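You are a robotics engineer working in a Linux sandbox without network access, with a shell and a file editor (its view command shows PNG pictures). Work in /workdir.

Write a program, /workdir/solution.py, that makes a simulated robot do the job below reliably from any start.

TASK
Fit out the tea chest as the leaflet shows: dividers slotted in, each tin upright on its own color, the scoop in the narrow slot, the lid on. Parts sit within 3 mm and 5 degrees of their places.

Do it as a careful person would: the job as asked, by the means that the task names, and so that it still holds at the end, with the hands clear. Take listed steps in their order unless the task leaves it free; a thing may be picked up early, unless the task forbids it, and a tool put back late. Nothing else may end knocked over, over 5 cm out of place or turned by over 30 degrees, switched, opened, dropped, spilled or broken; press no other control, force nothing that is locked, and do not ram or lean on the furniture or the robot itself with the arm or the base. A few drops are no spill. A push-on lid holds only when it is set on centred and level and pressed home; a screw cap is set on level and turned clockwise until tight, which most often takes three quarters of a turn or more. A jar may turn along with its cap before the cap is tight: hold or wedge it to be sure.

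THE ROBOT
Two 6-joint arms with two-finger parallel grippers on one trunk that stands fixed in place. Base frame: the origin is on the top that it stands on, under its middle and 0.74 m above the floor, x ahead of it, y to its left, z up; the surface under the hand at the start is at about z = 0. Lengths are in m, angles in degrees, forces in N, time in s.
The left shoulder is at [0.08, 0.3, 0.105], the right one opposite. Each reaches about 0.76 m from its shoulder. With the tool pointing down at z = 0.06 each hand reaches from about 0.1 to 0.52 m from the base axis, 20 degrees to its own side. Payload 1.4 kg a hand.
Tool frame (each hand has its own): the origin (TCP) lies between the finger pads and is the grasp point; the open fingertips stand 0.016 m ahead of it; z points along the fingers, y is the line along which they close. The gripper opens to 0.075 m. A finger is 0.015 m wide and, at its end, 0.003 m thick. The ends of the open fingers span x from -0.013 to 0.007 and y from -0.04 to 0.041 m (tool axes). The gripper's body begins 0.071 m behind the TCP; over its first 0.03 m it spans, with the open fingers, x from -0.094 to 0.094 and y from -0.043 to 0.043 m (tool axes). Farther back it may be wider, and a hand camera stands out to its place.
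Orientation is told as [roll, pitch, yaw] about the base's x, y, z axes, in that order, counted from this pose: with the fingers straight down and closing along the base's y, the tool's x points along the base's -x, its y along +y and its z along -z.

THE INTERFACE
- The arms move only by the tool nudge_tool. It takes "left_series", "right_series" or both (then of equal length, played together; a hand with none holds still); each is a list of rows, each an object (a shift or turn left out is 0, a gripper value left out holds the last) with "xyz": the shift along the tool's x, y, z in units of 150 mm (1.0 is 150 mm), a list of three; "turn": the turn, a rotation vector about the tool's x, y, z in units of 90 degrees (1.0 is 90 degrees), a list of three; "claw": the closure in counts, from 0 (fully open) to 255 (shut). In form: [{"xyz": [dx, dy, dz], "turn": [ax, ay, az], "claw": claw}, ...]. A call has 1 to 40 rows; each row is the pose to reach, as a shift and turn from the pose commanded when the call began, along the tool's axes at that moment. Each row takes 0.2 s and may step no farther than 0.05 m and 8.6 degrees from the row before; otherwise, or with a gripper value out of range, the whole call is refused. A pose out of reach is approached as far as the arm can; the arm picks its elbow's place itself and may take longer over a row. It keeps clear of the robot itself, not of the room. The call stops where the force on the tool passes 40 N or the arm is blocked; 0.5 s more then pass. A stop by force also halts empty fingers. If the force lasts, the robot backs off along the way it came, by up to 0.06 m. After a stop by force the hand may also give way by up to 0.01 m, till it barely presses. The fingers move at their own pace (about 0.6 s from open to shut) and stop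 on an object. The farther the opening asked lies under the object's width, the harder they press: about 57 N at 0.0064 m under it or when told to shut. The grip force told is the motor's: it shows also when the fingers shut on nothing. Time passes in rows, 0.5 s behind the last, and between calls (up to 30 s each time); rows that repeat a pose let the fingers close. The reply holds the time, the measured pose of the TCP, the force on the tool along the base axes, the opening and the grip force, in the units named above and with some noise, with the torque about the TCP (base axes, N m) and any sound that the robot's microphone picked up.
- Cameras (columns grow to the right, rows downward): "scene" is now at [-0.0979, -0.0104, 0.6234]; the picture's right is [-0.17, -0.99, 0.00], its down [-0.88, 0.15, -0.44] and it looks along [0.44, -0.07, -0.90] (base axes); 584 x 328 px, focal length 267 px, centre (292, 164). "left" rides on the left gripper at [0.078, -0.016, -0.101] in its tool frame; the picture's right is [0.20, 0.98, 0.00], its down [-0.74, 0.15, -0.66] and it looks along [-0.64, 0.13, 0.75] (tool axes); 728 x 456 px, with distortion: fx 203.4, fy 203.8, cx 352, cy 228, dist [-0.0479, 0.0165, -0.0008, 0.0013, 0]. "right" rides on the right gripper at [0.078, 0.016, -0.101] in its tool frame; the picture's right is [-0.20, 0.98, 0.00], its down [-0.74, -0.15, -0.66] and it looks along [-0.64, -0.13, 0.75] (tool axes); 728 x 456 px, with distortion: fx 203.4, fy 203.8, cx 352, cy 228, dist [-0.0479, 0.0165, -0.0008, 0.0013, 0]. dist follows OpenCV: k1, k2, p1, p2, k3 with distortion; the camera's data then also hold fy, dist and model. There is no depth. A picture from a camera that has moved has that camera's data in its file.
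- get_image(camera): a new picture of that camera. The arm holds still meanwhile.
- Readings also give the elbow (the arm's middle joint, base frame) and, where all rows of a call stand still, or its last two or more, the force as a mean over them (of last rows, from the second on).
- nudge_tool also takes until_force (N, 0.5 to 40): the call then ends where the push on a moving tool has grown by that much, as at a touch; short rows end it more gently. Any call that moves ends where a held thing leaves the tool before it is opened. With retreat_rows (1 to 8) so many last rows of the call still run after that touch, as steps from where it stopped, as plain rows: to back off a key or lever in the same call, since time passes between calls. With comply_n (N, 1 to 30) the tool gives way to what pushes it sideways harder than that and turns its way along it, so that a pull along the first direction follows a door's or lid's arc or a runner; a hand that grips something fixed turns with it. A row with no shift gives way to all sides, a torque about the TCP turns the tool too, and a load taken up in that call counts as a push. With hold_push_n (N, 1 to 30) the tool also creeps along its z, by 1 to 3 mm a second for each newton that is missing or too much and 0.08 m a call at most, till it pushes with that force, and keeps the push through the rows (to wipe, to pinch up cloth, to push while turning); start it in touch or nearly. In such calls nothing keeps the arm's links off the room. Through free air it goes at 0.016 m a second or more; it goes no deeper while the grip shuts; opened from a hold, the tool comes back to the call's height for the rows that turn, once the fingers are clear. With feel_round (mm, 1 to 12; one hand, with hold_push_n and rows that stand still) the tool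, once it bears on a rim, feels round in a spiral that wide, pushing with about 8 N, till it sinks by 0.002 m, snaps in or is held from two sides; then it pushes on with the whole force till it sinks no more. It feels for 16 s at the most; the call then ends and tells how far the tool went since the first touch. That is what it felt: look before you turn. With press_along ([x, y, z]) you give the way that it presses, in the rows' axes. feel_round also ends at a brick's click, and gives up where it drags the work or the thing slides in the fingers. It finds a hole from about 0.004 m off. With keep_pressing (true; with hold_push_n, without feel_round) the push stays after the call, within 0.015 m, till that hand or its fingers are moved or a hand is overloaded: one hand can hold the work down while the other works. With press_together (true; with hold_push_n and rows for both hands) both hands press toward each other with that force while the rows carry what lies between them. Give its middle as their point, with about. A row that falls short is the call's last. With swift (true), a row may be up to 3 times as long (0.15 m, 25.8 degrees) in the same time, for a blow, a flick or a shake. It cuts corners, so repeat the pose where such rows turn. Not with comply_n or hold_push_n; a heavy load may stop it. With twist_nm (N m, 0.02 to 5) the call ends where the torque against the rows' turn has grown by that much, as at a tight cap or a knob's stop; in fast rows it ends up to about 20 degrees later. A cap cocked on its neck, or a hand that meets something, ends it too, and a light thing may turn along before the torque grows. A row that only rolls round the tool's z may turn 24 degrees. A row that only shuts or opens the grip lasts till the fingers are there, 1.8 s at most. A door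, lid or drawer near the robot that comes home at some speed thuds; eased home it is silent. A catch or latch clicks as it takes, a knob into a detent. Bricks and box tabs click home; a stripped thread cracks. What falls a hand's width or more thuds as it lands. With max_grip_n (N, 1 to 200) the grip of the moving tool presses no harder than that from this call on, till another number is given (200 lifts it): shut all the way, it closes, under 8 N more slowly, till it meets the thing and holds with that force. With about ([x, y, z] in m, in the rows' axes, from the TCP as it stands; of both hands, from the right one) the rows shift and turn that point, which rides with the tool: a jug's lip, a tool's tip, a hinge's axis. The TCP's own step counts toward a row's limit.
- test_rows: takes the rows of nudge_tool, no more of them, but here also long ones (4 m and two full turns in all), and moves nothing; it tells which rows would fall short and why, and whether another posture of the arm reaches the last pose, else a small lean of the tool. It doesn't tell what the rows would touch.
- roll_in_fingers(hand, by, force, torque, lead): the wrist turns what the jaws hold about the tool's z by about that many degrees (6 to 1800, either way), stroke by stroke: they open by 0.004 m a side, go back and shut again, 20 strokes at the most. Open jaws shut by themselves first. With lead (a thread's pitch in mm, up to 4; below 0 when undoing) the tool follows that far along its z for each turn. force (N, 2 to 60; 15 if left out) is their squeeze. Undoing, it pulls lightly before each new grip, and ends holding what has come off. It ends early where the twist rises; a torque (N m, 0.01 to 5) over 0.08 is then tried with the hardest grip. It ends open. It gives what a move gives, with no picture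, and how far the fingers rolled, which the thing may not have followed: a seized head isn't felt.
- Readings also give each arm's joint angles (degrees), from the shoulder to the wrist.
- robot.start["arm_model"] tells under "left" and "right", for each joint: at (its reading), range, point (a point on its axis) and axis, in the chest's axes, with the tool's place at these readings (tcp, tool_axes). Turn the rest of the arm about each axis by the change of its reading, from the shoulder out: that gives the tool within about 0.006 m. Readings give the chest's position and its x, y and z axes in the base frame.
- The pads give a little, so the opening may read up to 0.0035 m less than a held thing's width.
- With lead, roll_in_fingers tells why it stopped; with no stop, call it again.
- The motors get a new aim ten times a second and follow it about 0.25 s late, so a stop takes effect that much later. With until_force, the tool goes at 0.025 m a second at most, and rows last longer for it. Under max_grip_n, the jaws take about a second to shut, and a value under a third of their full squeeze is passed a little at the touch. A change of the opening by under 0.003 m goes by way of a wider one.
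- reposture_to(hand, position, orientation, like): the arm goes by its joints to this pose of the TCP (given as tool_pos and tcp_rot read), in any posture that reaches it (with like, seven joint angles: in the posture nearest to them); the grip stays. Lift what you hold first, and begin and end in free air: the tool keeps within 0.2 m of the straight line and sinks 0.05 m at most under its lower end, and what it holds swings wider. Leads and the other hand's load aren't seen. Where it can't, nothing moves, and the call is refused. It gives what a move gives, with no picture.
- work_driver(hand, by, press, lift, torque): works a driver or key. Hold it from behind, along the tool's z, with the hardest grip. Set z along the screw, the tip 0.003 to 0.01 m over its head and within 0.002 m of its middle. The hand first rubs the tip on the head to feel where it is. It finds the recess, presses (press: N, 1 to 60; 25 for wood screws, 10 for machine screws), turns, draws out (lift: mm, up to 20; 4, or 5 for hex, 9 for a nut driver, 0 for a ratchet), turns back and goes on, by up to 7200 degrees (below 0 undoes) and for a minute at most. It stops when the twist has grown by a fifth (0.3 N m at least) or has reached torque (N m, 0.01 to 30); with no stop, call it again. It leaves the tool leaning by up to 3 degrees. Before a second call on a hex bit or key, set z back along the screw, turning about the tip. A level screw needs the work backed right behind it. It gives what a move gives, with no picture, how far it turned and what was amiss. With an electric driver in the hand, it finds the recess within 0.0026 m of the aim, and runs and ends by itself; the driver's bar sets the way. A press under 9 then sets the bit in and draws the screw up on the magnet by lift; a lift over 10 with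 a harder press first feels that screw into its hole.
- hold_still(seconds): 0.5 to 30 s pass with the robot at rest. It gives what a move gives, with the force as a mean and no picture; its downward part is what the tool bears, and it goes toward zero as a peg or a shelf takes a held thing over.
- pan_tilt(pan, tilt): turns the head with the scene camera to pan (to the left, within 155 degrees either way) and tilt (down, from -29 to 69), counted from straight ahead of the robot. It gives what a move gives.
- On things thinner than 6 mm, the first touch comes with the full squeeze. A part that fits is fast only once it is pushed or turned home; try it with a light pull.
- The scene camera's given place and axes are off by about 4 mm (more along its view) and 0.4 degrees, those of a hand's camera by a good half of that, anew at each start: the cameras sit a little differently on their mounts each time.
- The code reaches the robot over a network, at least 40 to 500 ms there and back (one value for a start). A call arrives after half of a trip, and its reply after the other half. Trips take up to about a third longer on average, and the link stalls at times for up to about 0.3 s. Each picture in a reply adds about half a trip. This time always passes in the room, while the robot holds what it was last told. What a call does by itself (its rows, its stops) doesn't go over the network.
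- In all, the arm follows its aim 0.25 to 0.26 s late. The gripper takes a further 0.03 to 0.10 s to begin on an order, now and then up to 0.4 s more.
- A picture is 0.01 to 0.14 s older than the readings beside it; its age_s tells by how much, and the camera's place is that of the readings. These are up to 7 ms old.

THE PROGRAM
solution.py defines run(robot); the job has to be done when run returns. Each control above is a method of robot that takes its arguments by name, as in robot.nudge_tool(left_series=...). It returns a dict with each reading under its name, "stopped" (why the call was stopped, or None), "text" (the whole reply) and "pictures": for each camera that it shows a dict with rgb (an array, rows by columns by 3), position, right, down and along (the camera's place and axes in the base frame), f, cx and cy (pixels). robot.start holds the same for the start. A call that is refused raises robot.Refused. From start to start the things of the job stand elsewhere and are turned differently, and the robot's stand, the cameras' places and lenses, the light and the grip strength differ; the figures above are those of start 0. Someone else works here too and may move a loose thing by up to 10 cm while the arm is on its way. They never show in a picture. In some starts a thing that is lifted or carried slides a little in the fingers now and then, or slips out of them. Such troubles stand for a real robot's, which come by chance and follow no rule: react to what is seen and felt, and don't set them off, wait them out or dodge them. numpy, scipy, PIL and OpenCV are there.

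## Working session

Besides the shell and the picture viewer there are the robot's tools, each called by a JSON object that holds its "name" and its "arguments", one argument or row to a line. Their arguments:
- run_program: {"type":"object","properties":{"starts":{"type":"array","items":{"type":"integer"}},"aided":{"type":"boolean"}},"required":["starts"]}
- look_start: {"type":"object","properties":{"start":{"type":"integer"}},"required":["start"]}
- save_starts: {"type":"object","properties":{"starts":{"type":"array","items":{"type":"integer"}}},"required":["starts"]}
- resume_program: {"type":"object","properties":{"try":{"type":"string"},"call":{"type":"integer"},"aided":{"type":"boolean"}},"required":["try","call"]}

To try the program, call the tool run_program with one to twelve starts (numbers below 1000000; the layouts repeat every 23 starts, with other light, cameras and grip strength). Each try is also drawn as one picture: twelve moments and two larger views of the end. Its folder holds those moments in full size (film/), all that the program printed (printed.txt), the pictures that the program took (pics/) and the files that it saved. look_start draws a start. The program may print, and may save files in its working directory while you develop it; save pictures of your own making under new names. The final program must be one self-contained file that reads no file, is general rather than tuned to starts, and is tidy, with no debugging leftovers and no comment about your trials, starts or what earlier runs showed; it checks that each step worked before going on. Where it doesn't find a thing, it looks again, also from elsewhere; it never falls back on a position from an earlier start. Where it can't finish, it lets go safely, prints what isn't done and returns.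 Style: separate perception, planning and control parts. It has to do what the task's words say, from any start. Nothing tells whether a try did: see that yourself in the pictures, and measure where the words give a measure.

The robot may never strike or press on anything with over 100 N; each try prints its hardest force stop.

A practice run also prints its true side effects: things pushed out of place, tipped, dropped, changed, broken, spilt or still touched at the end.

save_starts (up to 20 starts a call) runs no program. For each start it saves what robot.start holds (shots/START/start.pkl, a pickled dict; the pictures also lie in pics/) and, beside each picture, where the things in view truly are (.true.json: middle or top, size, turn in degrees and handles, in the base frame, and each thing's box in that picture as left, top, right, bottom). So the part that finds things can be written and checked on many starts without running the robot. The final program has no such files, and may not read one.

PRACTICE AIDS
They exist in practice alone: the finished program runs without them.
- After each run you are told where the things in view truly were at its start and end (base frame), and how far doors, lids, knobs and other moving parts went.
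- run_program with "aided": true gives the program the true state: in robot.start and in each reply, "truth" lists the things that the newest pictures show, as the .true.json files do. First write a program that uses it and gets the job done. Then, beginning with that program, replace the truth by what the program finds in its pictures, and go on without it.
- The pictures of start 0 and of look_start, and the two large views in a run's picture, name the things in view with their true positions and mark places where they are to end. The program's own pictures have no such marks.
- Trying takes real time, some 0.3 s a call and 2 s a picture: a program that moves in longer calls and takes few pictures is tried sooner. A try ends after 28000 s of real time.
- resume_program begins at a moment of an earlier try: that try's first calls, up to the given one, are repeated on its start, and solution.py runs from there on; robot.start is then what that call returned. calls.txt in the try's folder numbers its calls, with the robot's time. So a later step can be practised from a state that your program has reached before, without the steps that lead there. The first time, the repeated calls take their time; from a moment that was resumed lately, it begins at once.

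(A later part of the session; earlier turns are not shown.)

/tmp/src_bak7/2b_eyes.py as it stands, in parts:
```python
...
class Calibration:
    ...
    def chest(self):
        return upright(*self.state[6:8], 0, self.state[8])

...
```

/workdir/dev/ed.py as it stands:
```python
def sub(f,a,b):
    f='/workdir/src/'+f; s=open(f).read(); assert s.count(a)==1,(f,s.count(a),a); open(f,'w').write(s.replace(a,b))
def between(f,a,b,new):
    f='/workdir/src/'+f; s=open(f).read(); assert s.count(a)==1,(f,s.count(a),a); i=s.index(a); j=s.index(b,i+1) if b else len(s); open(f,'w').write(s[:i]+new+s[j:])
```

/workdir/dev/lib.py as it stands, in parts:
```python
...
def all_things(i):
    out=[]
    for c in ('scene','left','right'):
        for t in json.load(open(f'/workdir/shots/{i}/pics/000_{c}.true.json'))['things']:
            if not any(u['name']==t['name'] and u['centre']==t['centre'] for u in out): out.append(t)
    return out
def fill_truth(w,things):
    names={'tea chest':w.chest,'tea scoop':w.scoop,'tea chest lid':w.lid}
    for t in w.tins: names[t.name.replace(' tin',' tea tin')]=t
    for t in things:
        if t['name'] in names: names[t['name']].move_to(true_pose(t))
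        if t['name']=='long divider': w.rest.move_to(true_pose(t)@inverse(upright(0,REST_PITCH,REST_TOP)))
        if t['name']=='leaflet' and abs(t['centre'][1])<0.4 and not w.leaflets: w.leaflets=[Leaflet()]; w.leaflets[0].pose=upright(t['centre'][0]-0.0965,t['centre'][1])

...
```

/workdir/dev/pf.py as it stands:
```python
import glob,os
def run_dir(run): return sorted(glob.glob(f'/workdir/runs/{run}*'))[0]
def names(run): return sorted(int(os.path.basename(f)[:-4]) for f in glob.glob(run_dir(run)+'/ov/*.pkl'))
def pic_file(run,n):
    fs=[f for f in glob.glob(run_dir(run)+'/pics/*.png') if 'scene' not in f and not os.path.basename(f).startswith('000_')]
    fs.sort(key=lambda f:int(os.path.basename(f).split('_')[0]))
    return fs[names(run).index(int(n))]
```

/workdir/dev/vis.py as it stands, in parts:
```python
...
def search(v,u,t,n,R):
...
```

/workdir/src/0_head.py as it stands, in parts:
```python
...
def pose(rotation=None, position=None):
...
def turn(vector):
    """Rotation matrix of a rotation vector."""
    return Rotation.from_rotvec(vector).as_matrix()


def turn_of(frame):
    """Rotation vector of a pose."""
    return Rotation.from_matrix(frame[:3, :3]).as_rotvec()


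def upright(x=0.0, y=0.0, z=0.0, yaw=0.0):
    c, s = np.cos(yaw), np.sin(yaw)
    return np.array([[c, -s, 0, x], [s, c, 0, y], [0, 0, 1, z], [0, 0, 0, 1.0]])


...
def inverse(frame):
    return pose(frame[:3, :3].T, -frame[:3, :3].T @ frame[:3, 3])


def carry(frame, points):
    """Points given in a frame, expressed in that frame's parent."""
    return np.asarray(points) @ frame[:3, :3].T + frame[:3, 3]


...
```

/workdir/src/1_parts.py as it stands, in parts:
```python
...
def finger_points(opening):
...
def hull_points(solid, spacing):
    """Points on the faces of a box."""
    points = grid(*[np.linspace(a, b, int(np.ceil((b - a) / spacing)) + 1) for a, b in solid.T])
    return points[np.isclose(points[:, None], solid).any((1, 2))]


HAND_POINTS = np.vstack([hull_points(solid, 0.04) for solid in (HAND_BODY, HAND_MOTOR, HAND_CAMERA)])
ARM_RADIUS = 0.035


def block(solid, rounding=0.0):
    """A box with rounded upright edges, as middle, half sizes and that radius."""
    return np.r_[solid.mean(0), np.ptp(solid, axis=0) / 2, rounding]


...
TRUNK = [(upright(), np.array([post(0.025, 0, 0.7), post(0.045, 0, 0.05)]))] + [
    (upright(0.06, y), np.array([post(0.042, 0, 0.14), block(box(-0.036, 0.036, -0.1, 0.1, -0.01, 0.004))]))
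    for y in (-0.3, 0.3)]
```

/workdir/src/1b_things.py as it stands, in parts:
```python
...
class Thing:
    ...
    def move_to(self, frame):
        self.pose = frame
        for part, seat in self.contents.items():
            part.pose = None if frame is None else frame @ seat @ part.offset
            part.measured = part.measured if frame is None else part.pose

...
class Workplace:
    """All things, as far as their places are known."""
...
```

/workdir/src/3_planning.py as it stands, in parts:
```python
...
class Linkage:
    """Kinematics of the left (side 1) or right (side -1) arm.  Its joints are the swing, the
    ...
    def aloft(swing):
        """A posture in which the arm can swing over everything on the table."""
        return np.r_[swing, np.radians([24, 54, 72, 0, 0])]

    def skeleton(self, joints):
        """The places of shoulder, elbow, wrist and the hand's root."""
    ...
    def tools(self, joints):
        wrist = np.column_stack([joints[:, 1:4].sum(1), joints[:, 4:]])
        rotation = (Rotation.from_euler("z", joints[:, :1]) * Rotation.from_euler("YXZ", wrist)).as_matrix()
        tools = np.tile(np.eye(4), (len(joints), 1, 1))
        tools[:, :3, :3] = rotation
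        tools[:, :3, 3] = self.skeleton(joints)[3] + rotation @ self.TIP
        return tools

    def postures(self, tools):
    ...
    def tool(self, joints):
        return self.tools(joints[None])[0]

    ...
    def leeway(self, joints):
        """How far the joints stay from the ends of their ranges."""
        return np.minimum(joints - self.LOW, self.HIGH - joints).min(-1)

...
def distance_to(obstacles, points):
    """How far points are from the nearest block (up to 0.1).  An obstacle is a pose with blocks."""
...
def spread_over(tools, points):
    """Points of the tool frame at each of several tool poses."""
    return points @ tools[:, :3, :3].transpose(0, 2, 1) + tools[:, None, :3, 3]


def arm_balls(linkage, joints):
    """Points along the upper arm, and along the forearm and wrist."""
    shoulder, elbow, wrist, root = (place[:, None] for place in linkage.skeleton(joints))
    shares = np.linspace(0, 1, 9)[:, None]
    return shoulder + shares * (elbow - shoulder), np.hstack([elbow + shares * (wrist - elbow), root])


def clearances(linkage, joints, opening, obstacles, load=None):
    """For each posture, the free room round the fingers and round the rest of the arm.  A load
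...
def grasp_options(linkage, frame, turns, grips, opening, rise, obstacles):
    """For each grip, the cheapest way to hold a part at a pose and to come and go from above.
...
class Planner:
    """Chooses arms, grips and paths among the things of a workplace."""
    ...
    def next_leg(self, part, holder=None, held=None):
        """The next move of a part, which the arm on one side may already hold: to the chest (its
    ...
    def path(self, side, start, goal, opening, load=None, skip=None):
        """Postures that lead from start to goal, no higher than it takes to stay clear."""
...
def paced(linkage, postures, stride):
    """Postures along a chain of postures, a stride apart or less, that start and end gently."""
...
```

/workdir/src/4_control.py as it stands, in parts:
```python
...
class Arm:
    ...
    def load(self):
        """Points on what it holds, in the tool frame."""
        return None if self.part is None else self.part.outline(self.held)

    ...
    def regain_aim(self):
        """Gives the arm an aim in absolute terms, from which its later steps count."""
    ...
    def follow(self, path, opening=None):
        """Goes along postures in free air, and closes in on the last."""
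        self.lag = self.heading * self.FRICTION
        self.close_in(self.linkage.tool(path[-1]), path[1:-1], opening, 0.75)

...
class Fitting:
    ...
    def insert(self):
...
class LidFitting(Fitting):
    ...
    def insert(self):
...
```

```bash
cd /workdir; sed -n '/== red/,$p' runs/038_start85/trace.txt | cut -c1-330 | head -30; echo; sed -n '/== red/,$p' runs/038_start91/trace.txt | cut -c1-330 | head -16
```

```text
== red tin
  plan red tin 1  2.1
    [159] red tin r0 sup 0.83 n 75 d [-5.   8.6  2.4] [ 1.4 -0.5 -0. ]
  !! 160 left hand out of reach, approached as far as the arm can: row 5 (row 5: the arm would meet the robot's body; short by 0.005 m and 1.0 degrees)
  SETBACK the left arm was stopped: out of reach
  plan red tin 1  3.38
  path merit [36, 1026, 1023, 1022, 1023, 1023, 1023, 1023, 1009, 1009, 1009, 1009, 1009, 1009, 1000, 1000, 1000, 1000, 1000, 1000, 1036, 1036, 1036] [-20. -39. 128.  82.  -6.  40.] [ 24. -26. 131.  80.   4. -36.]
  !! 164 left hand out of reach, approached as far as the arm can: row 11 (row 11: the arm would meet the robot's body; short by 0.003 m and 9.0 degrees)
  SETBACK the left arm was stopped: out of reach
  plan red tin 1  3.38
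  path merit [12, 1003, 1002, 1003, 1003, 1005, 1006, 1006, 1000, 1000, 1000, 1001, 1001, 1002, 1000, 1000, 1000, 1000, 1000, 1000, 1022, 1023, 1024] [ -0. -37. 127.  83.  -3.   2.] [ 24. -26. 131.  80.   4. -36.]
  !! 166 left hand out of reach, approached as far as the arm can: row 11 (row 11: the arm would meet the robot's body; short by 0.003 m and 6.0 degrees)
  SETBACK the left arm was stopped: out of reach
  plan red tin 1  3.38
  !! 170 left hand out of reach, approached as far as the arm can: row 4 (row 4: the arm would meet the robot's body; short by 0.005 m and 2.0 degrees)
  SETBACK the left arm was stopped: out of reach
  !! 172 left hand out of reach, approached as far as the arm can: row 1 (row 1: the arm would meet the robot's body; short by 0.004 m and 1.0 degrees)
  SETBACK the left arm was stopped: out of reach
  plan red tin 1  3.38
  !! 176 left hand out of reach, approached as far as the arm can: row 4 (row 4: the arm would meet the robot's body; short by 0.009 m and 4.0 degrees)
  SETBACK the left arm was stopped: out of reach
  !! 178 left hand out of reach, approached as far as the arm can: row 1 (row 1: the arm would meet the robot's body; short by 0.005 m and 1.0 degrees)
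  SETBACK the left arm was stopped: out of reach
  plan red tin 1  3.38
  path merit [0, 1001, 1000, 1000, 1000, 1000, 1000, 1000, 1000, 1000, 1000, 1000, 1000, 1000, 1000, 1000, 1000, 1000, 1000, 1000, 1013, 1013, 1013] [ 22. -36. 127.  83.   1. -39.] [ 24. -26. 131.  80.   4. -36.]
  !! 182 left hand out of reach, approached as far as the arm can: row 4 (row 4: the arm would meet the robot's body; short by 0.008 m and 3.0 degrees)
  SETBACK the left arm was stopped: out of reach
  !! 184 left hand out of reach, approached as far as the arm can: row 1 (row 1: the arm would meet the robot's body; short by 0.006 m and 1.0 degrees)
  SETBACK the left arm was stopped: out of reach
  plan red tin 1  3.38

== red tin
  plan red tin -1  2.83
    [183] red tin r0 sup 0.07 n 6 d [1.9 2.3 0.8] [-0.1  0.1  0. ]
    [183] red tin r0.04 sup 0.86 n 77 d [10.2  4.6  1.7] [ 0.   1.7 -0. ]
    [185] red tin r0 sup 0.85 n 75 d [-1.2  0.7  1.8] [ 0.1  1.2 -0. ]
  !! 186 right hand out of reach, approached as far as the arm can: row 3 (row 3: the arm would meet the robot's body; short by 0.005 m and 0.0 degrees)
  SETBACK the right arm was stopped: out of reach
  !! 188 right hand out of reach, approached as far as the arm can: row 3 (row 3: the arm would meet the robot's body; short by 0.008 m and 1.0 degrees)
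  SETBACK the right arm was stopped: out of reach
  plan red tin -1  3.42
  !! 192 right hand out of reach, approached as far as the arm can: row 3 (row 3: the arm would meet the robot's body; short by 0.003 m and 1.0 degrees)
  SETBACK the right arm was stopped: out of reach
  !! 194 right hand out of reach, approached as far as the arm can: row 1 (row 1: the arm would meet the robot's body; short by 0.005 m and 2.0 degrees)
  SETBACK the right arm was stopped: out of reach
  plan red tin -1  3.42
  path merit [0, 1001, 1000, 1000, 1000, 1000, 1000, 1000, 1000, 1000, 1000, 1000, 1000, 1000, 1000, 1000, 1000, 1000, 1000, 1000, 1005, 1005, 1005] [ 26. -36. 127.  82.   1. -35.] [ 26. -25. 131.  80.   3. -33.]
```

```bash
cd /workdir; cat dev/harness.py; cp solution.py dev/wrapper.py; cat > solution.py <<'EOF'
import sys; sys.path.insert(0,'/workdir/dev')
from lib import *
import pickle
def run(robot):
    arm=Arm(robot,1); arm.regain_aim(); L=arm.nominal
    rng=np.random.default_rng(0); out=[]
    def rows_to(js):
        steps=inverse(L.tool(arm.aim))@L.tools(np.array(js))
        return [{"xyz":(s[:3,3]/0.15).tolist(),"turn":(turn_of(s)/(90*DEG)).tolist()} for s in steps]
    for k in range(4):
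        goal=np.radians([24,-26,131,80,4,-36+30*k])
        js=[arm.aim+(goal-arm.aim)*s for s in np.linspace(0.1,1.2,20)]
        r=robot.test_rows(left_series=rows_to(js))
        print({k:v for k,v in r.items() if k!='pictures'})
EOF
```

```text
import pickle, time, numpy as np
class Spy:
    """Wraps the robot and records every call."""
    def __init__(s,robot):
        s._r=robot; s.start=robot.start; s.Refused=robot.Refused
        s._f=open('log.pkl','wb'); s._n=0; s._dump('start',{},robot.start)
    def _dump(s,name,kw,r):
        r=dict(r); r['pictures']={c:{k:v for k,v in p.items() if k!='rgb'} for c,p in r.get('pictures',{}).items()}
        pickle.dump((s._n,name,kw,r),s._f); s._f.flush()
    def note(s,tag,data):
        pickle.dump((s._n,'note',tag,data),s._f); s._f.flush()
    def __getattr__(s,name):
        f=getattr(s._r,name)
        def g(**kw):
            s._n+=1
            if s._n>620: raise RuntimeError('dev cap')
            r=f(**kw); s._dump(name,kw,r)
            for l in r.get('text','').split('\n'):
                if any(w in l.lower() for w in ('sound','heard','stopped','reach','left the')): print(f'  !! {s._n}',l[:200])
            return r
        return g
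def load(d):
    out=[]
    with open(d+'/log.pkl','rb') as f:
        while True:
            try: out.append(pickle.load(f))
            except EOFError: return out
```

{"name": "run_program", "arguments": {
  "starts": [0]
}}

```text
start 0: the program ran to its end; ended at 2 s after 5 calls; force stops 0; side effects: none; picture: runs/039_start0/film.png
truly, at the start (base frame, m): tea chest middle [0.235, -0.176, 0.023], turned 91.0 degrees; long divider middle [0.226, -0.417, 0.027], turned -87.0 degrees; short divider middle [0.19, -0.419, 0.027], turned -87.0 degrees; short divider middle [0.154, -0.421, 0.027], turned -87.0 degrees; red tea tin middle [0.317, -0.002, 0.03], turned -50.0 degrees; green tea tin middle [0.071, 0.092, 0.03], turned -37.0 degrees; blue tea tin middle [0.302, 0.17, 0.03], turned -17.0 degrees; yellow tea tin middle [0.427, 0.166, 0.03], turned 22.0 degrees; purple tea tin middle [0.067, -0.091, 0.03], turned 161.0 degrees; black tea tin middle [0.403, -0.082, 0.03], turned 121.0 degrees; tea scoop middle [0.215, 0.107, 0.009], turned 108.0 degrees; tea chest lid middle [0.37, -0.385, 0.032], turned -90.0 degrees; large tier middle [0.37, 0.37, 0.017], turned -90.0 degrees; small tier middle [0.205, 0.36, 0.017], turned -90.0 degrees; leaflet middle [0.569, -0.13, 0.133], turned -90.0 degrees; medium tier middle [0.39, 0.535, 0.017], turned -90.0 degrees
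truly, at the end (base frame, m): tea chest middle [0.235, -0.176, 0.023], turned 91.0 degrees; long divider middle [0.226, -0.417, 0.027], turned -87.0 degrees; short divider middle [0.19, -0.419, 0.027], turned -87.0 degrees; short divider middle [0.154, -0.421, 0.027], turned -87.0 degrees; red tea tin middle [0.317, -0.002, 0.03], turned -50.0 degrees; green tea tin middle [0.071, 0.092, 0.03], turned -37.0 degrees; blue tea tin middle [0.302, 0.17, 0.03], turned -17.0 degrees; yellow tea tin middle [0.427, 0.166, 0.03], turned 22.0 degrees; purple tea tin middle [0.067, -0.091, 0.03], turned 161.0 degrees; black tea tin middle [0.403, -0.082, 0.03], turned 121.0 degrees; tea scoop middle [0.215, 0.107, 0.009], turned 108.0 degrees; tea chest lid middle [0.37, -0.385, 0.032], turned -90.0 degrees; large tier middle [0.37, 0.37, 0.017], turned -90.0 degrees; leaflet middle [0.569, -0.13, 0.133], turned -90.0 degrees; small tier middle [0.205, 0.36, 0.017], turned -90.0 degrees; medium tier middle [0.39, 0.535, 0.017], turned -90.0 degrees
{'stopped': None, 'text': "left hand would fall short: row 17, 18, 19, 20 (row 17: the arm would meet the robot's body; short by 0.006 m and 2.0 degrees; no clear posture reaches the last pose from here)", 'left hand would fall short': "row 17, 18, 19, 20 (row 17: the arm would meet the robot's body; short by 0.006 m and 2.0 degrees; no clear posture reaches the last pose from here)"}
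{'stopped': None, 'text': "left hand would fall short: row 19, 20 (row 19: the arm would meet the robot's body; short by 0.018 m and 2.0 degrees; no clear posture reaches the last pose from here)", 'left hand would fall short': "row 19, 20 (row 19: the arm would meet the robot's body; short by 0.018 m and 2.0 degrees; no clear posture reaches the last pose from here)"}
{'stopped': None, 'text': "left hand would fall short: row 18, 19, 20 (row 18: the arm would meet the robot's body; short by 0.012 m and 0.0 degrees; no clear posture reaches the last pose from here)", 'left hand would fall short': "row 18, 19, 20 (row 18: the arm would meet the robot's body; short by 0.012 m and 0.0 degrees; no clear posture reaches the last pose from here)"}
{'stopped': None, 'text': "left hand would fall short: row 17, 18, 19, 20 (row 17: the arm would meet the robot's body; short by 0.004 m and 0.0 degrees; no clear posture reaches the last pose from here)", 'left hand would fall short': "row 17, 18, 19, 20 (row 17: the arm would meet the robot's body; short by 0.004 m and 0.0 degrees; no clear posture reaches the last pose from here)"}
```

```bash
cd /workdir; cat > solution.py <<'EOF'
import sys; sys.path.insert(0,'/workdir/dev')
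from lib import *
import pickle,re
def run(robot):
    arm=Arm(robot,1); arm.regain_aim(); L=arm.nominal
    other=Arm(robot,-1); other.regain_aim(); other.follow(paced(other.linkage,[other.joints,other.linkage.aloft(0),other.linkage.parked],0.012))
    rng=np.random.default_rng(0); out=[]
    def rows_to(js):
        steps=inverse(L.tool(arm.aim))@L.tools(np.array(js))
        return [{"xyz":(s[:3,3]/0.15).tolist(),"turn":(turn_of(s)/(90*DEG)).tolist()} for s in steps]
    while len(out)<700:
        kind=len(out)%7
        ori=upright(yaw=rng.uniform(-np.pi,np.pi))[:3,:3]@turn(rng.uniform(-12,40)*DEG*Y)@np.diag([1.,-1,-1])
        z=rng.uniform(0.02,0.14)
        if kind<5:
            a=rng.uniform(-110,90)*DEG; d=np.array([np.cos(a),np.sin(a),0]); c=np.array([0.06,0.3,z]); r0,r1=0.22,0.05
        elif kind==5:
            a=rng.uniform(-30,80)*DEG; d=np.array([np.cos(a),np.sin(a),0]); c=np.array([0.0,0.0,z]); r0,r1=0.2,0.03
        else:
            a=rng.uniform(10,80)*DEG; d=np.array([np.cos(a),np.sin(a),0]); c=np.array([0.06,-0.3,z]); r0,r1=0.25,0.05
        T=np.array([pose(ori,c+d*r) for r in np.linspace(r0,r1,34)])
        J=L.postures(T); ok=(L.leeway(J)>3*DEG)&(np.linalg.norm(L.tools(J)[:,:3,3]-T[:,:3,3],axis=1)<1e-4)
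        n=len(ok) if ok.all() else ok.argmin()
        if n<12: continue
        J=J[:n]
        js=[arm.aim+(J[0]-arm.aim)*s for s in np.linspace(1/6,1,6)][:-1]+list(J)
        try: r=robot.test_rows(left_series=rows_to(js))
        except robot.Refused as e: continue
        out.append((kind,np.array(js),r['text']))
    pickle.dump(out,open('/workdir/dev/selfc.pkl','wb'))
EOF
```

```text
(no output)
```

{"name": "run_program", "arguments": {
  "starts": [0]
}}

```text
start 0: the program ran to its end; ended at 224 s after 703 calls; force stops 0; side effects: none; picture: runs/040_start0/film.png
truly, at the start (base frame, m): tea chest middle [0.235, -0.176, 0.023], turned 91.0 degrees; long divider middle [0.226, -0.417, 0.027], turned -87.0 degrees; short divider middle [0.19, -0.419, 0.027], turned -87.0 degrees; short divider middle [0.154, -0.421, 0.027], turned -87.0 degrees; red tea tin middle [0.317, -0.002, 0.03], turned -50.0 degrees; green tea tin middle [0.071, 0.092, 0.03], turned -37.0 degrees; blue tea tin middle [0.302, 0.17, 0.03], turned -17.0 degrees; yellow tea tin middle [0.427, 0.166, 0.03], turned 22.0 degrees; purple tea tin middle [0.067, -0.091, 0.03], turned 161.0 degrees; black tea tin middle [0.403, -0.082, 0.03], turned 121.0 degrees; tea scoop middle [0.215, 0.107, 0.009], turned 108.0 degrees; tea chest lid middle [0.37, -0.385, 0.032], turned -90.0 degrees; large tier middle [0.37, 0.37, 0.017], turned -90.0 degrees; small tier middle [0.205, 0.36, 0.017], turned -90.0 degrees; leaflet middle [0.569, -0.13, 0.133], turned -90.0 degrees; medium tier middle [0.39, 0.535, 0.017], turned -90.0 degrees
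truly, at the end (base frame, m): tea chest middle [0.235, -0.176, 0.023], turned 91.0 degrees; long divider middle [0.226, -0.417, 0.027], turned -87.0 degrees; short divider middle [0.19, -0.419, 0.027], turned -87.0 degrees; short divider middle [0.154, -0.421, 0.027], turned -87.0 degrees; red tea tin middle [0.317, -0.002, 0.03], turned -50.0 degrees; green tea tin middle [0.071, 0.092, 0.03], turned -37.0 degrees; blue tea tin middle [0.302, 0.17, 0.03], turned -17.0 degrees; yellow tea tin middle [0.427, 0.166, 0.03], turned 22.0 degrees; purple tea tin middle [0.067, -0.091, 0.03], turned 161.0 degrees; black tea tin middle [0.403, -0.082, 0.03], turned 121.0 degrees; tea scoop middle [0.215, 0.107, 0.009], turned 108.0 degrees; tea chest lid middle [0.37, -0.385, 0.032], turned -90.0 degrees; large tier middle [0.37, 0.37, 0.017], turned -90.0 degrees; small tier middle [0.205, 0.36, 0.017], turned -90.0 degrees; medium tier middle [0.39, 0.535, 0.017], turned -90.0 degrees; crown middle [0.225, 0.465, 0.011], turned -90.0 degrees
```

```bash
cd /workdir/dev; cp wrapper.py ../solution.py; cat > t41.py <<'EOF'
from lib import *
import re,collections
D=pickle.load(open('selfc.pkl','rb')); L=Linkage(1)
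why=collections.Counter(); bad=[]; good=[]
for kind,js,t in D:
    m=re.search(r'\(row (\d+): ([^;)]*)',t)
    if not m: why[kind,'ok']+=1; good+= [(kind,j) for j in js[5:]]; continue
    r=int(m.group(1)); why[kind,m.group(2),r>6]+=1
    if r>6:
        good+=[(kind,j) for j in js[5:r-1]]
        if 'body' in m.group(2): bad.append((kind,js[r-1]))
for k in sorted(why,key=str): print(k,why[k])
pickle.dump((good,bad),open('selfc2.pkl','wb'))
for kind in (0,5,6):
    B=np.array([j for k,j in bad if (k==kind or kind==0 and k<5)]); 
    if not len(B): continue
    f,b=clearances(L,B,0.075,[])
    print(kind,len(B),'min room at first bad',np.percentile(np.minimum(f,b),[0,10,50,90,100]))
    G=np.array([j for k,j in good if (k==kind or kind==0 and k<5)]); f,b=clearances(L,G,0.075,[]); print('   good',np.percentile(np.minimum(f,b),[0,1,10]))
EOF
python3 t41.py
```

```text
(0, "the arm would meet the robot's body", False) 15
(0, "the arm would meet the robot's body", True) 67
(0, 'joint 6 at its end (1 is at the shoulder', False) 2
(0, 'ok') 16
(1, "the arm would meet the robot's body", False) 4
(1, "the arm would meet the robot's body", True) 66
(1, 'joint 6 at its end (1 is at the shoulder', False) 3
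(1, 'ok') 27
(2, "the arm would meet the robot's body", False) 9
(2, "the arm would meet the robot's body", True) 78
(2, 'joint 6 at its end (1 is at the shoulder', False) 1
(2, 'ok') 12
(3, "the arm would meet the robot's body", False) 5
(3, "the arm would meet the robot's body", True) 71
(3, 'joint 6 at its end (1 is at the shoulder', False) 1
(3, 'ok') 23
(4, "the arm would meet the robot's body", False) 4
(4, "the arm would meet the robot's body", True) 75
(4, 'joint 6 at its end (1 is at the shoulder', False) 2
(4, 'ok') 19
(5, "the arm would meet the robot's body", False) 17
(5, "the arm would meet the robot's body", True) 75
(5, 'joint 6 at its end (1 is at the shoulder', False) 1
(5, 'ok') 7
(6, "the arm would meet the robot's body", False) 3
(6, "the arm would meet the robot's body", True) 28
(6, 'joint 6 at its end (1 is at the shoulder', False) 5
(6, 'ok') 57
(6, 'the arm would meet the other arm', True) 7
0 357 min room at first bad [-0.029 -0.013  0.009  0.022  0.046]
   good [-0.028 -0.019  0.004]
5 75 min room at first bad [-0.048 -0.023 -0.012  0.002  0.015]
   good [-0.048 -0.023 -0.012]
6 28 min room at first bad [-0.02  -0.009  0.015  0.027  0.041]
   good [-0.024 -0.015  0.007]
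```

```bash
cd /workdir/dev; cat > t42.py <<'EOF'
from lib import *
good,bad=pickle.load(open('selfc2.pkl','rb')); L=Linkage(1)
B=np.array([j for k,j in bad if k<5]); T=L.tools(B)
# base axis in the tool frame: closest approach
rows=[]
for j,t in zip(B,T):
    names=['finger','body','motor','cam']; pts=[finger_points(0.075)]+[hull_points(s,0.01) for s in (HAND_BODY,HAND_MOTOR,HAND_CAMERA)]
    d=[]
    for p in pts:
        q=carry(t,p); dd=np.hypot(np.hypot(q[:,0]-0.06,q[:,1]-0.3),np.maximum(q[:,2]-0.14,0)); d.append(dd.min())
    sh,el,wr,ro=[x[0] for x in L.skeleton(j[None])]
    up=sh+np.linspace(0,1,30)[:,None]*(el-sh); q=carry(t,np.vstack(pts)); du=np.linalg.norm(q[:,None]-up,axis=-1).min()
    rows.append([*np.degrees(j),t[2,3]*1000,*np.array(d)*1000,du*1000])
rows=np.array(rows); rows=rows[np.argsort(np.abs(rows[:,5]))]
np.set_printoptions(precision=0,suppress=True,linewidth=200,threshold=100000)
print('sw sh el pi ya ro z finger body motor cam upper'); print(rows[::6])
EOF
python3 t42.py
```

```text
sw sh el pi ya ro z finger body motor cam upper
[[ -23.  -19.  141.   46.    0.    0.   30.  162.  147.  164.   56.   41.]
 [  33.  -22.  141.   44.    0.    1.   38.  167.  148.  163.   58.   44.]
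 [ -46.  -29.  141.   44.    1.    2.   61.  169.  146.  160.   57.   46.]
 [  85.  -23.  145.   38.    1.    4.   26.  167.  148.  155.   58.   39.]
 [ -19.  -38.  157.   27.   -3.   -4.   25.  159.  130.  109.   46.   43.]
 [ -75.  -38.  146.   37.    4.    6.   70.  169.  140.  143.   56.   38.]
 [  43.  -39.  136.   56.    4.    7.  106.  139.  127.  149.   39.   40.]
 [ -56.  -20.  136.   55.    1.    9.   55.  148.  139.  161.   51.   40.]
 [  41.  -43.  137.   81.   -1.  -10.   97.   55.   51.   90.   40.    5.]
 [  26.  -34.  145.   39.    7.   12.   60.  163.  138.  144.   52.   35.]
 [ -81.  -37.  139.   49.    7.   13.   91.  148.  129.  147.   39.   38.]
 [  20.  -21.  146.   60.    1.  -14.   24.   80.   83.  109.    2.    2.]
 [  86.  -42.  134.   66.    7.   17.  114.  109.  105.  130.   20.   28.]
 [  40.  -39.  135.   81.   -1.  -19.  102.   56.   58.   98.   46.   13.]
 [  70.  -50.  134.   63.   14.   21.  136.  113.  106.  129.   18.   31.]
 [ -21.  -49.  144.   73.   -5.  -22.   74.   52.   45.   71.    9.    7.]
 [ -27.  -39.  140.   51.   13.   24.   93.  134.  116.  138.   37.   33.]
 [  38.  -49.  143.   73.   -6.  -25.   76.   53.   47.   72.    7.   11.]
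 [  82.  -39.  145.   43.   18.   27.   79.  142.  118.  130.   50.   36.]
 [  -1.  -37.  136.   77.   -2.  -29.   95.   58.   58.   97.   43.   36.]
 [ -26.  -28.  129.   84.    2.  -31.  117.   61.   76.  121.   79.   44.]
 [  -6.  -23.  134.   78.    6.  -32.   90.   62.   70.  112.   68.   44.]
 [ -43.  -27.  139.   72.   -2.   33.   68.   62.   66.   99.   47.   44.]
 [ -92.  -52.  134.   67.   24.   33.  139.   97.   91.  117.   18.   30.]
 [  39.  -43.  152.   55.  -11.  -34.   30.   75.   60.   78.   29.   18.]
 [ -42.  -32.  147.   51.   10.   35.   36.  102.   92.  112.   51.   40.]
 [  45.  -40.  142.   66.    9.   37.   70.   69.   65.   91.   37.   38.]
 [ -77.  -52.  137.   80.  -12.  -39.  104.   43.   40.   80.   36.   36.]
 [ -34.  -37.  131.   81.   -3.  -40.  113.   53.   63.  108.   68.   43.]
 [   8.  -42.  131.   82.   -8.  -42.  118.   49.   58.  103.   63.   43.]
 [ -97.  -43.  151.   54.  -18.  -44.   38.   79.   65.   82.   48.   34.]
 [  -3.  -33.  130.   83.   -1.  -45.  117.   53.   69.  114.   85.   43.]
 [  98.  -30.  134.   78.    3.  -46.   93.   51.   64.  104.   80.   41.]
 [ -16.  -20.  147.   61.   -9.   49.   26.   58.   72.   96.   81.   43.]
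 [ -26.  -29.  136.   80.   -9.   52.   94.   46.   63.   98.   95.   42.]
 [  85.  -51.  136.   82.   19.   54.  112.   39.   39.   82.   45.   43.]
 [  33.  -31.  139.   72.   -0.   57.   74.   55.   69.   96.   88.   41.]
 [   5.  -35.  134.   80.   -2.  -60.  102.   46.   63.  101.   93.   41.]
 [  65.  -17.  141.   60.   -6.   61.   38.   92.  106.  125.  119.   73.]
 [ -44.  -39.  152.   57.  -24.  -64.   31.   63.   64.   80.   72.   46.]
 [ -26.  -32.  139.   77.    9.  -65.   83.   54.   68.   93.  111.   42.]
 [ -27.  -32.  144.   65.    6.   70.   46.   64.   79.   94.  103.   45.]
 [  92.  -48.  146.   70.   37.   72.   75.   54.   45.   68.   53.   36.]
 [-119.  -47.  142.   76.  -35.  -76.   89.   44.   45.   71.   56.   41.]
 [ -38.  -34.  145.   65.  -22.  -79.   47.   64.   78.   92.  100.   45.]
 [   7.  -35.  137.   80.   11.  -80.   99.   54.   70.   98.  139.   45.]
 [   2.  -37.  134.   82.   11.   81.  100.   52.   69.  102.  110.   45.]
 [ -63.  -23.  145.   58.    0.  -82.   30.   95.  109.  122.  147.   76.]
 [  50.  -33.  142.   69.  -22.  -84.   60.   66.   81.   96.  108.   47.]
 [  66.  -38.  137.   80.    8.   86.   89.   50.   66.   96.  117.   42.]
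 [  -9.  -35.  142.   72.  -25.  -88.   63.   61.   76.   92.  105.   41.]
 [ -26.  -37.  137.   80.    0.   92.   93.   52.   69.   98.  140.   44.]
 [   7.  -37.  138.   79.   -6.   93.   94.   52.   67.   95.  151.   44.]
 [ -36.  -31.  142.   73.  -31.  -98.   59.   66.   81.   96.  112.   46.]
 [  83.  -31.  139.   78.   29.  101.   74.   64.   78.   98.  116.   45.]
 [ -69.  -24.  146.   59.   -4. -104.   25.   86.  101.  114.  177.   69.]
 [ -76.  -32.  138.   84.  -37. -106.   89.   52.   67.   90.   99.   39.]
 [  -8.  -36.  136.   82.    7.  109.   89.   46.   64.   96.  152.   42.]
 [  -0.  -26.  147.   69.  -29. -110.   28.   66.   80.   93.  129.   49.]
 [ -36.  -26.  144.   71.   22.  114.   36.   63.   78.   93.  146.   45.]]
```

```bash
cd /workdir/dev; cat > e1.py <<'EOF'
from ed import *
between('3_planning.py','def arm_balls(','def grasp_options(','''def distance_to_line(start, end, points):
    """For each row, how near its points come to the line between its two ends."""
    way, points = (end - start)[:, None], points - start[:, None]
    shares = np.clip((points * way).sum(2) / (way * way).sum(2), 0, 1)
    return np.linalg.norm(points - shares[..., None] * way, axis=2).min(1)


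def clearances(linkage, joints, opening, obstacles, load=None):
    """For each posture, the free room round the fingers and round the rest of the arm.  A load
    (points in the tool frame) counts with the fingers."""
    tools, obstacles = linkage.tools(joints), obstacles + TRUNK
    shoulder, elbow, wrist, root = linkage.skeleton(joints)
    fingers, body = spread_over(tools, finger_points(opening)), spread_over(tools, HAND_POINTS)
    forearm = np.stack([*np.linspace(elbow, wrist, 9), root], 1)
    rooms = [distance_to(obstacles, body).min(1), body[..., 2].min(1) - 0.02,
             distance_to(obstacles, forearm).min(1) - ARM_RADIUS,
             distance_to_line(shoulder, elbow, body) - ARM_RADIUS,
             distance_to_line(shoulder, elbow, fingers) - ARM_RADIUS - 0.016]
    if load is not None:
        fingers = np.hstack([fingers, spread_over(tools, load)])
    return distance_to(obstacles, fingers).min(1), np.min(rooms, 0)


''')
EOF
python3 e1.py; cat >> t41.py <<'EOF'
B=np.array([j for k,j in bad]); K=np.array([k for k,j in bad]); f,b=clearances(L,B,0.075,[]); T=L.tools(B)
np.set_printoptions(precision=0,suppress=True,linewidth=200,threshold=100000)
for i in np.flatnonzero((f>0.0005)&(b>0.003))[:45]: print(K[i],np.degrees(B[i]),T[i,:3,3]*1000,round(f[i]*1000),round(b[i]*1000))
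print(((f>0.0005)&(b>0.003)).sum(),len(B))
EOF
python3 t41.py | tail -52
```

```text
0 357 min room at first bad [-0.033 -0.014 -0.007  0.009  0.026]
   good [-0.031 -0.021 -0.   ]
5 75 min room at first bad [-0.048 -0.023 -0.012  0.002  0.015]
   good [-0.048 -0.023 -0.012]
6 28 min room at first bad [-0.02  -0.009  0.015  0.027  0.041]
   good [-0.024 -0.015  0.007]
2 [ 55. -48. 138.  52.   1.   1.] [167. 450. 127.] 100 7
2 [ 31. -26. 141.  43.   1.   2.] [232. 401.  53.] 100 13
6 [-85.  36.  72.  51. -14. -33.] [ 122. -174.   55.] 27 29
4 [ 57. -28. 144.  63.   8.  80.] [119. 430.  40.] 19 11
5 [-77.  10. 115.  63.   6. -39.] [70. 59. 44.] 2 21
6 [-87.  50.  56.  75.  -2.  74.] [ 129. -157.   28.] 19 15
0 [-56. -20. 136.  55.   1.   9.] [158. 163.  55.] 66 6
3 [ 82. -26. 142.  61.  13.  78.] [ 75. 452.  42.] 24 18
4 [-59. -34. 149.  55.  33.  71.] [ 87. 144.  40.] 36 18
0 [-81. -37. 139.  49.   7.  13.] [ 80. 112.  91.] 57 3
6 [-82.  42.  65.  55. -10. -30.] [ 134. -180.   43.] 23 40
0 [-60. -18. 135.  70.  -4.  27.] [143. 218.  66.] 44 7
2 [  44.  -28.  138.   77.  -32. -104.] [115. 426.  73.] 32 4
1 [-33. -37. 142.  43.   3.   4.] [229. 184.  84.] 100 11
0 [ 56. -25. 143.  41.   4.  11.] [175. 463.  41.] 100 6
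5 [-109.  -11.  126.   72.   -8.   49.] [ 62. 129.  88.] 15 25
2 [ -1. -36. 138.  50.   3.   5.] [249. 293.  91.] 100 10
3 [-104.  -21.  135.   75.  -27. -109.] [ 64. 147.  66.] 46 23
3 [ 94. -20. 143.  53.  -5. -56.] [ 69. 458.  25.] 21 29
4 [-55. -25. 144.  62.  11. -82.] [ 80. 143.  46.] 31 17
6 [-85.  50.  45.  84. -15. -86.] [ 102. -172.   65.] 26 27
1 [-63. -23. 145.  58.   0. -82.] [ 88. 144.  30.] 18 25
3 [ 92. -41. 143.  51.  20.  35.] [ 87. 477.  81.] 77 3
4 [-30. -41. 142.  44.  11.  15.] [225. 179.  98.] 100 3
2 [-78. -24. 144.  58.   9.  76.] [108. 155.  31.] 12 21
3 [-90. -24. 135.  67.   2.  40.] [ 81. 159.  73.] 52 26
6 [-82.  49.  57.  71.  -2. -40.] [ 105. -147.   26.] 18 43
2 [ 66. -42. 155.  46. -28. -51.] [ 77. 457.  30.] 36 13
6 [-78.  52.  44.  69.  35.  65.] [ 109. -222.   68.] 23 37
3 [-26. -19. 140.  48.  -0.  -1.] [216. 224.  33.] 100 5
4 [ 27. -30. 145.  39.   2.   3.] [244. 390.  54.] 100 7
5 [-84.   8. 116.  57.   0.  -5.] [82. 53. 41.] 1 20
1 [-64. -22. 144.  57.  -5. -81.] [101. 147.  28.] 14 28
4 [-62. -24. 136.  69.   1. -45.] [ 91. 171.  72.] 37 10
4 [-98. -32. 142.  43.   1.   2.] [ 31. 103.  67.] 46 8
6 [-81.  48.  53.  63.   9.  28.] [ 131. -193.   47.] 30 16
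1 [-48. -30. 147.  60.  22.  83.] [137. 180.  32.] 15 9
2 [ -67.  -26.  150.   64.  -35. -105.] [162. 215.  21.] 25 5
4 [-66. -16. 140.  64.  -6.  35.] [145. 212.  41.] 21 10
6 [-85.  52.  48.  81.   6.  93.] [ 129. -177.   40.] 16 26
0 [ 66. -27. 148.  53. -35. -79.] [ 70. 468.  30.] 35 23
1 [ 43. -39. 136.  56.   4.   7.] [190. 415. 106.] 100 4
6 [-81.  46.  60.  61.  -7. -30.] [ 131. -171.   31.] 11 46
1 [ 59. -23. 149.  54. -11.  90.] [ 73. 468.  24.] 27 26
0 [-61. -27. 146.  60.   4.  81.] [155. 193.  31.] 29 11
102 460
```

```bash
cd /workdir/dev; cat > t43.py <<'EOF'
from lib import *
good,bad=pickle.load(open('selfc2.pkl','rb')); L=Linkage(1)
B=np.array([j for k,j in bad]); G=np.array([j for k,j in good])
def parts(J):
    T=L.tools(J); sh,el,wr,ro=L.skeleton(J); f=spread_over(T,finger_points(0.075)); b=spread_over(T,HAND_POINTS)
    return f,b,np.minimum(distance_to_line(sh,el,f),distance_to_line(sh,el,b))
fB,bB,uB=parts(B); fG,bG,uG=parts(G)
K=np.array([k for k,j in bad])
rest=(uB>0.052)&(K!=5); print(rest.sum())
for hx in (0.036,0.046):
  for hy in (0.1,0.11):
    for top in (0.004,0.02,0.03,0.045):
        ob=[(upright(0.06,y),np.array([block(box(-hx,hx,-hy,hy,-0.01,top))])) for y in (-0.3,0.3)]
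        d=distance_to(ob,fB[rest]).min(1); g=distance_to(ob,fG[::3]).min(1)
        print(hx,hy,top,np.percentile(d,[0,10,50,80,90,100]),'good',np.percentile(g,[0,0.3,1]))
d=distance_to(TRUNK[:1],np.hstack([fB,bB])[K==5]).min(1); print(np.sort(d))
print(np.sort(distance_to(TRUNK[:1],fB[K==5]).min(1)))
EOF
python3 t43.py
```

```text
61
0.036 0.1 0.004 [0.008 0.014 0.03  0.046 0.05  0.054] good [0.014 0.022 0.032]
0.036 0.1 0.02 [0.002 0.005 0.018 0.03  0.034 0.038] good [0.006 0.016 0.024]
0.036 0.1 0.03 [0.001 0.003 0.014 0.022 0.025 0.029] good [0.003 0.013 0.019]
0.036 0.1 0.045 [-0.001  0.     0.007  0.01   0.012  0.016] good [0.001 0.006 0.012]
0.036 0.11 0.004 [0.    0.01  0.028 0.045 0.049 0.053] good [0.011 0.02  0.026]
0.036 0.11 0.02 [-0.004  0.001  0.017  0.029  0.033  0.037] good [0.003 0.01  0.018]
0.036 0.11 0.03 [-0.004 -0.002  0.01   0.02   0.023  0.027] good [0.002 0.006 0.014]
0.036 0.11 0.045 [-0.007 -0.004  0.002  0.008  0.01   0.014] good [-0.001  0.002  0.009]
0.046 0.1 0.004 [0.002 0.012 0.026 0.046 0.05  0.054] good [0.007 0.019 0.027]
0.046 0.1 0.02 [-0.005  0.003  0.017  0.03   0.034  0.038] good [0.002 0.008 0.019]
0.046 0.1 0.03 [-0.006 -0.002  0.01   0.021  0.025  0.029] good [-0.004  0.006  0.014]
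0.046 0.1 0.045 [-0.007 -0.004  0.002  0.01   0.011  0.016] good [-0.006  0.002  0.007]
0.046 0.11 0.004 [0.    0.009 0.025 0.045 0.049 0.053] good [0.007 0.014 0.023]
0.046 0.11 0.02 [-0.006 -0.002  0.012  0.029  0.033  0.037] good [-0.002  0.006  0.016]
0.046 0.11 0.03 [-0.009 -0.006  0.006  0.019  0.023  0.027] good [-0.004  0.003  0.011]
0.046 0.11 0.045 [-0.011 -0.008 -0.001  0.005  0.008  0.012] good [-0.008 -0.001  0.004]
[-0.024 -0.024 -0.023 -0.023 -0.023 -0.022 -0.022 -0.022 -0.022 -0.02  -0.019 -0.019 -0.019 -0.019 -0.018 -0.018 -0.018 -0.018 -0.018 -0.018 -0.018 -0.017 -0.016 -0.016 -0.016 -0.016 -0.016 -0.014
 -0.014 -0.014 -0.014 -0.014 -0.013 -0.013 -0.013 -0.013 -0.012 -0.012 -0.011 -0.011 -0.011 -0.011 -0.01  -0.01  -0.01  -0.009 -0.008 -0.007 -0.007 -0.007 -0.007 -0.005 -0.005 -0.004 -0.001 -0.001
 -0.001 -0.     0.     0.001  0.001  0.001  0.001  0.002  0.002  0.002  0.002  0.002  0.004  0.004  0.004  0.004  0.005  0.011  0.015]
[-0.024 -0.023 -0.022 -0.022 -0.022 -0.019 -0.019 -0.019 -0.019 -0.018 -0.018 -0.017 -0.016 -0.014 -0.014 -0.014 -0.014 -0.013 -0.013 -0.011 -0.011 -0.01  -0.009 -0.009 -0.009 -0.008 -0.006 -0.005
 -0.001 -0.001 -0.001 -0.     0.     0.001  0.001  0.001  0.002  0.002  0.002  0.002  0.002  0.002  0.002  0.002  0.002  0.003  0.003  0.003  0.003  0.003  0.004  0.004  0.004  0.004  0.005  0.005
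  0.005  0.006  0.007  0.007  0.009  0.01   0.011  0.011  0.013  0.014  0.015  0.019  0.021  0.038  0.042  0.046  0.064  0.069  0.084]
```

```bash
cd /workdir/dev; sed -n '60,100p' lib.py; grep -l "next_leg" t*.py; 
```

```text
def fill_truth(w,things):
    names={'tea chest':w.chest,'tea scoop':w.scoop,'tea chest lid':w.lid}
    for t in w.tins: names[t.name.replace(' tin',' tea tin')]=t
    for t in things:
        if t['name'] in names: names[t['name']].move_to(true_pose(t))
        if t['name']=='long divider': w.rest.move_to(true_pose(t)@inverse(upright(0,REST_PITCH,REST_TOP)))
        if t['name']=='leaflet' and abs(t['centre'][1])<0.4 and not w.leaflets: w.leaflets=[Leaflet()]; w.leaflets[0].pose=upright(t['centre'][0]-0.0965,t['centre'][1])

def replay(run,n):
    """eyes, arm, view as they were when hand picture n was taken"""
    d=run_dir(run)
    eyes,side,p=pickle.load(open(f'{d}/ov/{n:03d}.pkl','rb')); arm=eyes.arms[side]
    p['rgb']=cv2.imread(pic_file(run,n))[:,:,::-1].copy()
    for a,b in zip(eyes.workplace.parts,Workplace().parts):
        for k,x in b.__dict__.items():
            if k not in('pose','contents','measured','refuted'): setattr(a,k,x)
    w=eyes.workplace
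    for a in (w.chest,w.rest,*w.parts): a.__dict__.setdefault('measured',None)
    v=View(p); v.pic=p; v.cam=arm.name; v.name=f'{run}:{n}'; v.items=[]; v.pose=arm.tool@eyes.mounts[side]; v.block_hand(arm.tool,arm.width)
    return eyes,arm,v
t25.py
t7.py
```

```bash
cd /workdir/dev; cat t25.py; ls ../shots | head -50 | tr '\n' ' '
```

```text
from lib import *
eyes,arm,v=replay('029_start2',320); w=eyes.workplace; P=Planner(w,lambda p:True)
for s in (1,-1): print([float(round(o.cost,1)) for o in P.seat_options(s,w.scoop,w.scoop.grips)])
print(P.next_leg(w.scoop))
0 1 10 11 12 13 14 15 16 17 18 19 2 20 21 22 3 4 5 6 7 8 9 
```

```bash
cd /workdir/dev; cat > t44.py <<'EOF'
"""plan all layouts from truth"""
from lib import *
import lib,io,contextlib
from multiprocessing import Pool
def one(i):
    w=Workplace(); fill_truth(w,all_things(i)); P=Planner(w,{s:Linkage(s) for s in (1,-1)},lambda p:True); out=[]
    for part in w.parts:
        if part.pose is None or w.chest.pose is None: out.append('  ?  '); w.rest.contents.pop(part,None); continue
        s=io.StringIO()
        try:
            with contextlib.redirect_stdout(s): leg=P.next_leg(part)
            t=s.getvalue().split(); out.append(('L' if leg.side>0 else 'R')+('*' if leg.end is not None else ' ')+f'{float(t[-1]):4.1f}')
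        except Setback: out.append('FAIL  ')
        w.rest.contents.pop(part,None); w.chest.contents[part]=part.seat; w.chest.move_to(w.chest.pose)
    return f'{i:2d} '+' | '.join(out)
if __name__=='__main__':
    with Pool(8) as p: print('\n'.join(p.map(one,range(23))))
EOF
cp ../src/3_planning.py /tmp/3_new.py; cp /tmp/src_bak8/3_planning.py ../src/3_planning.py; python3 t44.py > /tmp/plan_old.txt; cp /tmp/3_new.py ../src/3_planning.py
cat > e1.py <<'EOF'
from ed import *
sub('3_planning.py','''             distance_to_line(shoulder, elbow, body) - ARM_RADIUS,
             distance_to_line(shoulder, elbow, fingers) - ARM_RADIUS - 0.016]''','''             distance_to_line(shoulder, elbow, np.hstack([fingers, body])) - ARM_RADIUS - OWN_MARGIN]''')
sub('1_parts.py','''ARM_RADIUS = 0.035
''','''ARM_RADIUS, OWN_MARGIN = 0.035, 0.014      # the robot keeps that margin from its own parts
''')
sub('1_parts.py','block(box(-0.036, 0.036, -0.1, 0.1, -0.01, 0.004))]))','block(box(-0.047, 0.047, -0.111, 0.111, -0.01, 0.055))]))')
EOF
python3 e1.py; python3 t41.py | tail -12;  python3 t44.py > /tmp/plan_new.txt; diff /tmp/plan_old.txt /tmp/plan_new.txt | grep '^[<>]' | sort -k2,2n -s; echo; cat /tmp/plan_new.txt
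```

```text
5 [-107.  -13.  121.   72.  -30.  -89.] [ 40.  83. 104.] 4 19
5 [-81.  -8. 137.  26.   6.  12.] [97. 31. 21.] 5 23
5 [-83.  27.  92.  72.   1.  -3.] [92.  5. 45.] 2 21
5 [-83. -12. 140.  17.   0.   0.] [97.  9. 32.] 4 25
4 [-46. -30. 149.  61.   4.  87.] [171. 228.  23.] 2 5
5 [-85. -12. 138.  13.  -4.  -5.] [ 96. -17.  52.] 4 20
5 [-76.  10. 114.  60.   5. -46.] [75. 44. 41.] 2 15
5 [-82.  16. 108.  53.  -2. -26.] [87. -2. 29.] 1 14
5 [-85.   4. 123.  31.  -6. -14.] [ 95. -19.  28.] 2 10
5 [-84.  14. 111.  66.   1.  -3.] [81. 70. 40.] 4 21
6 [-82.  31.  81.  37.  17.  25.] [  99. -197.   70.] 1 41
18 460
Still running in the background as job /tmp/bash_jobs.1000/5dcd665e17cc (pid 10696).
```

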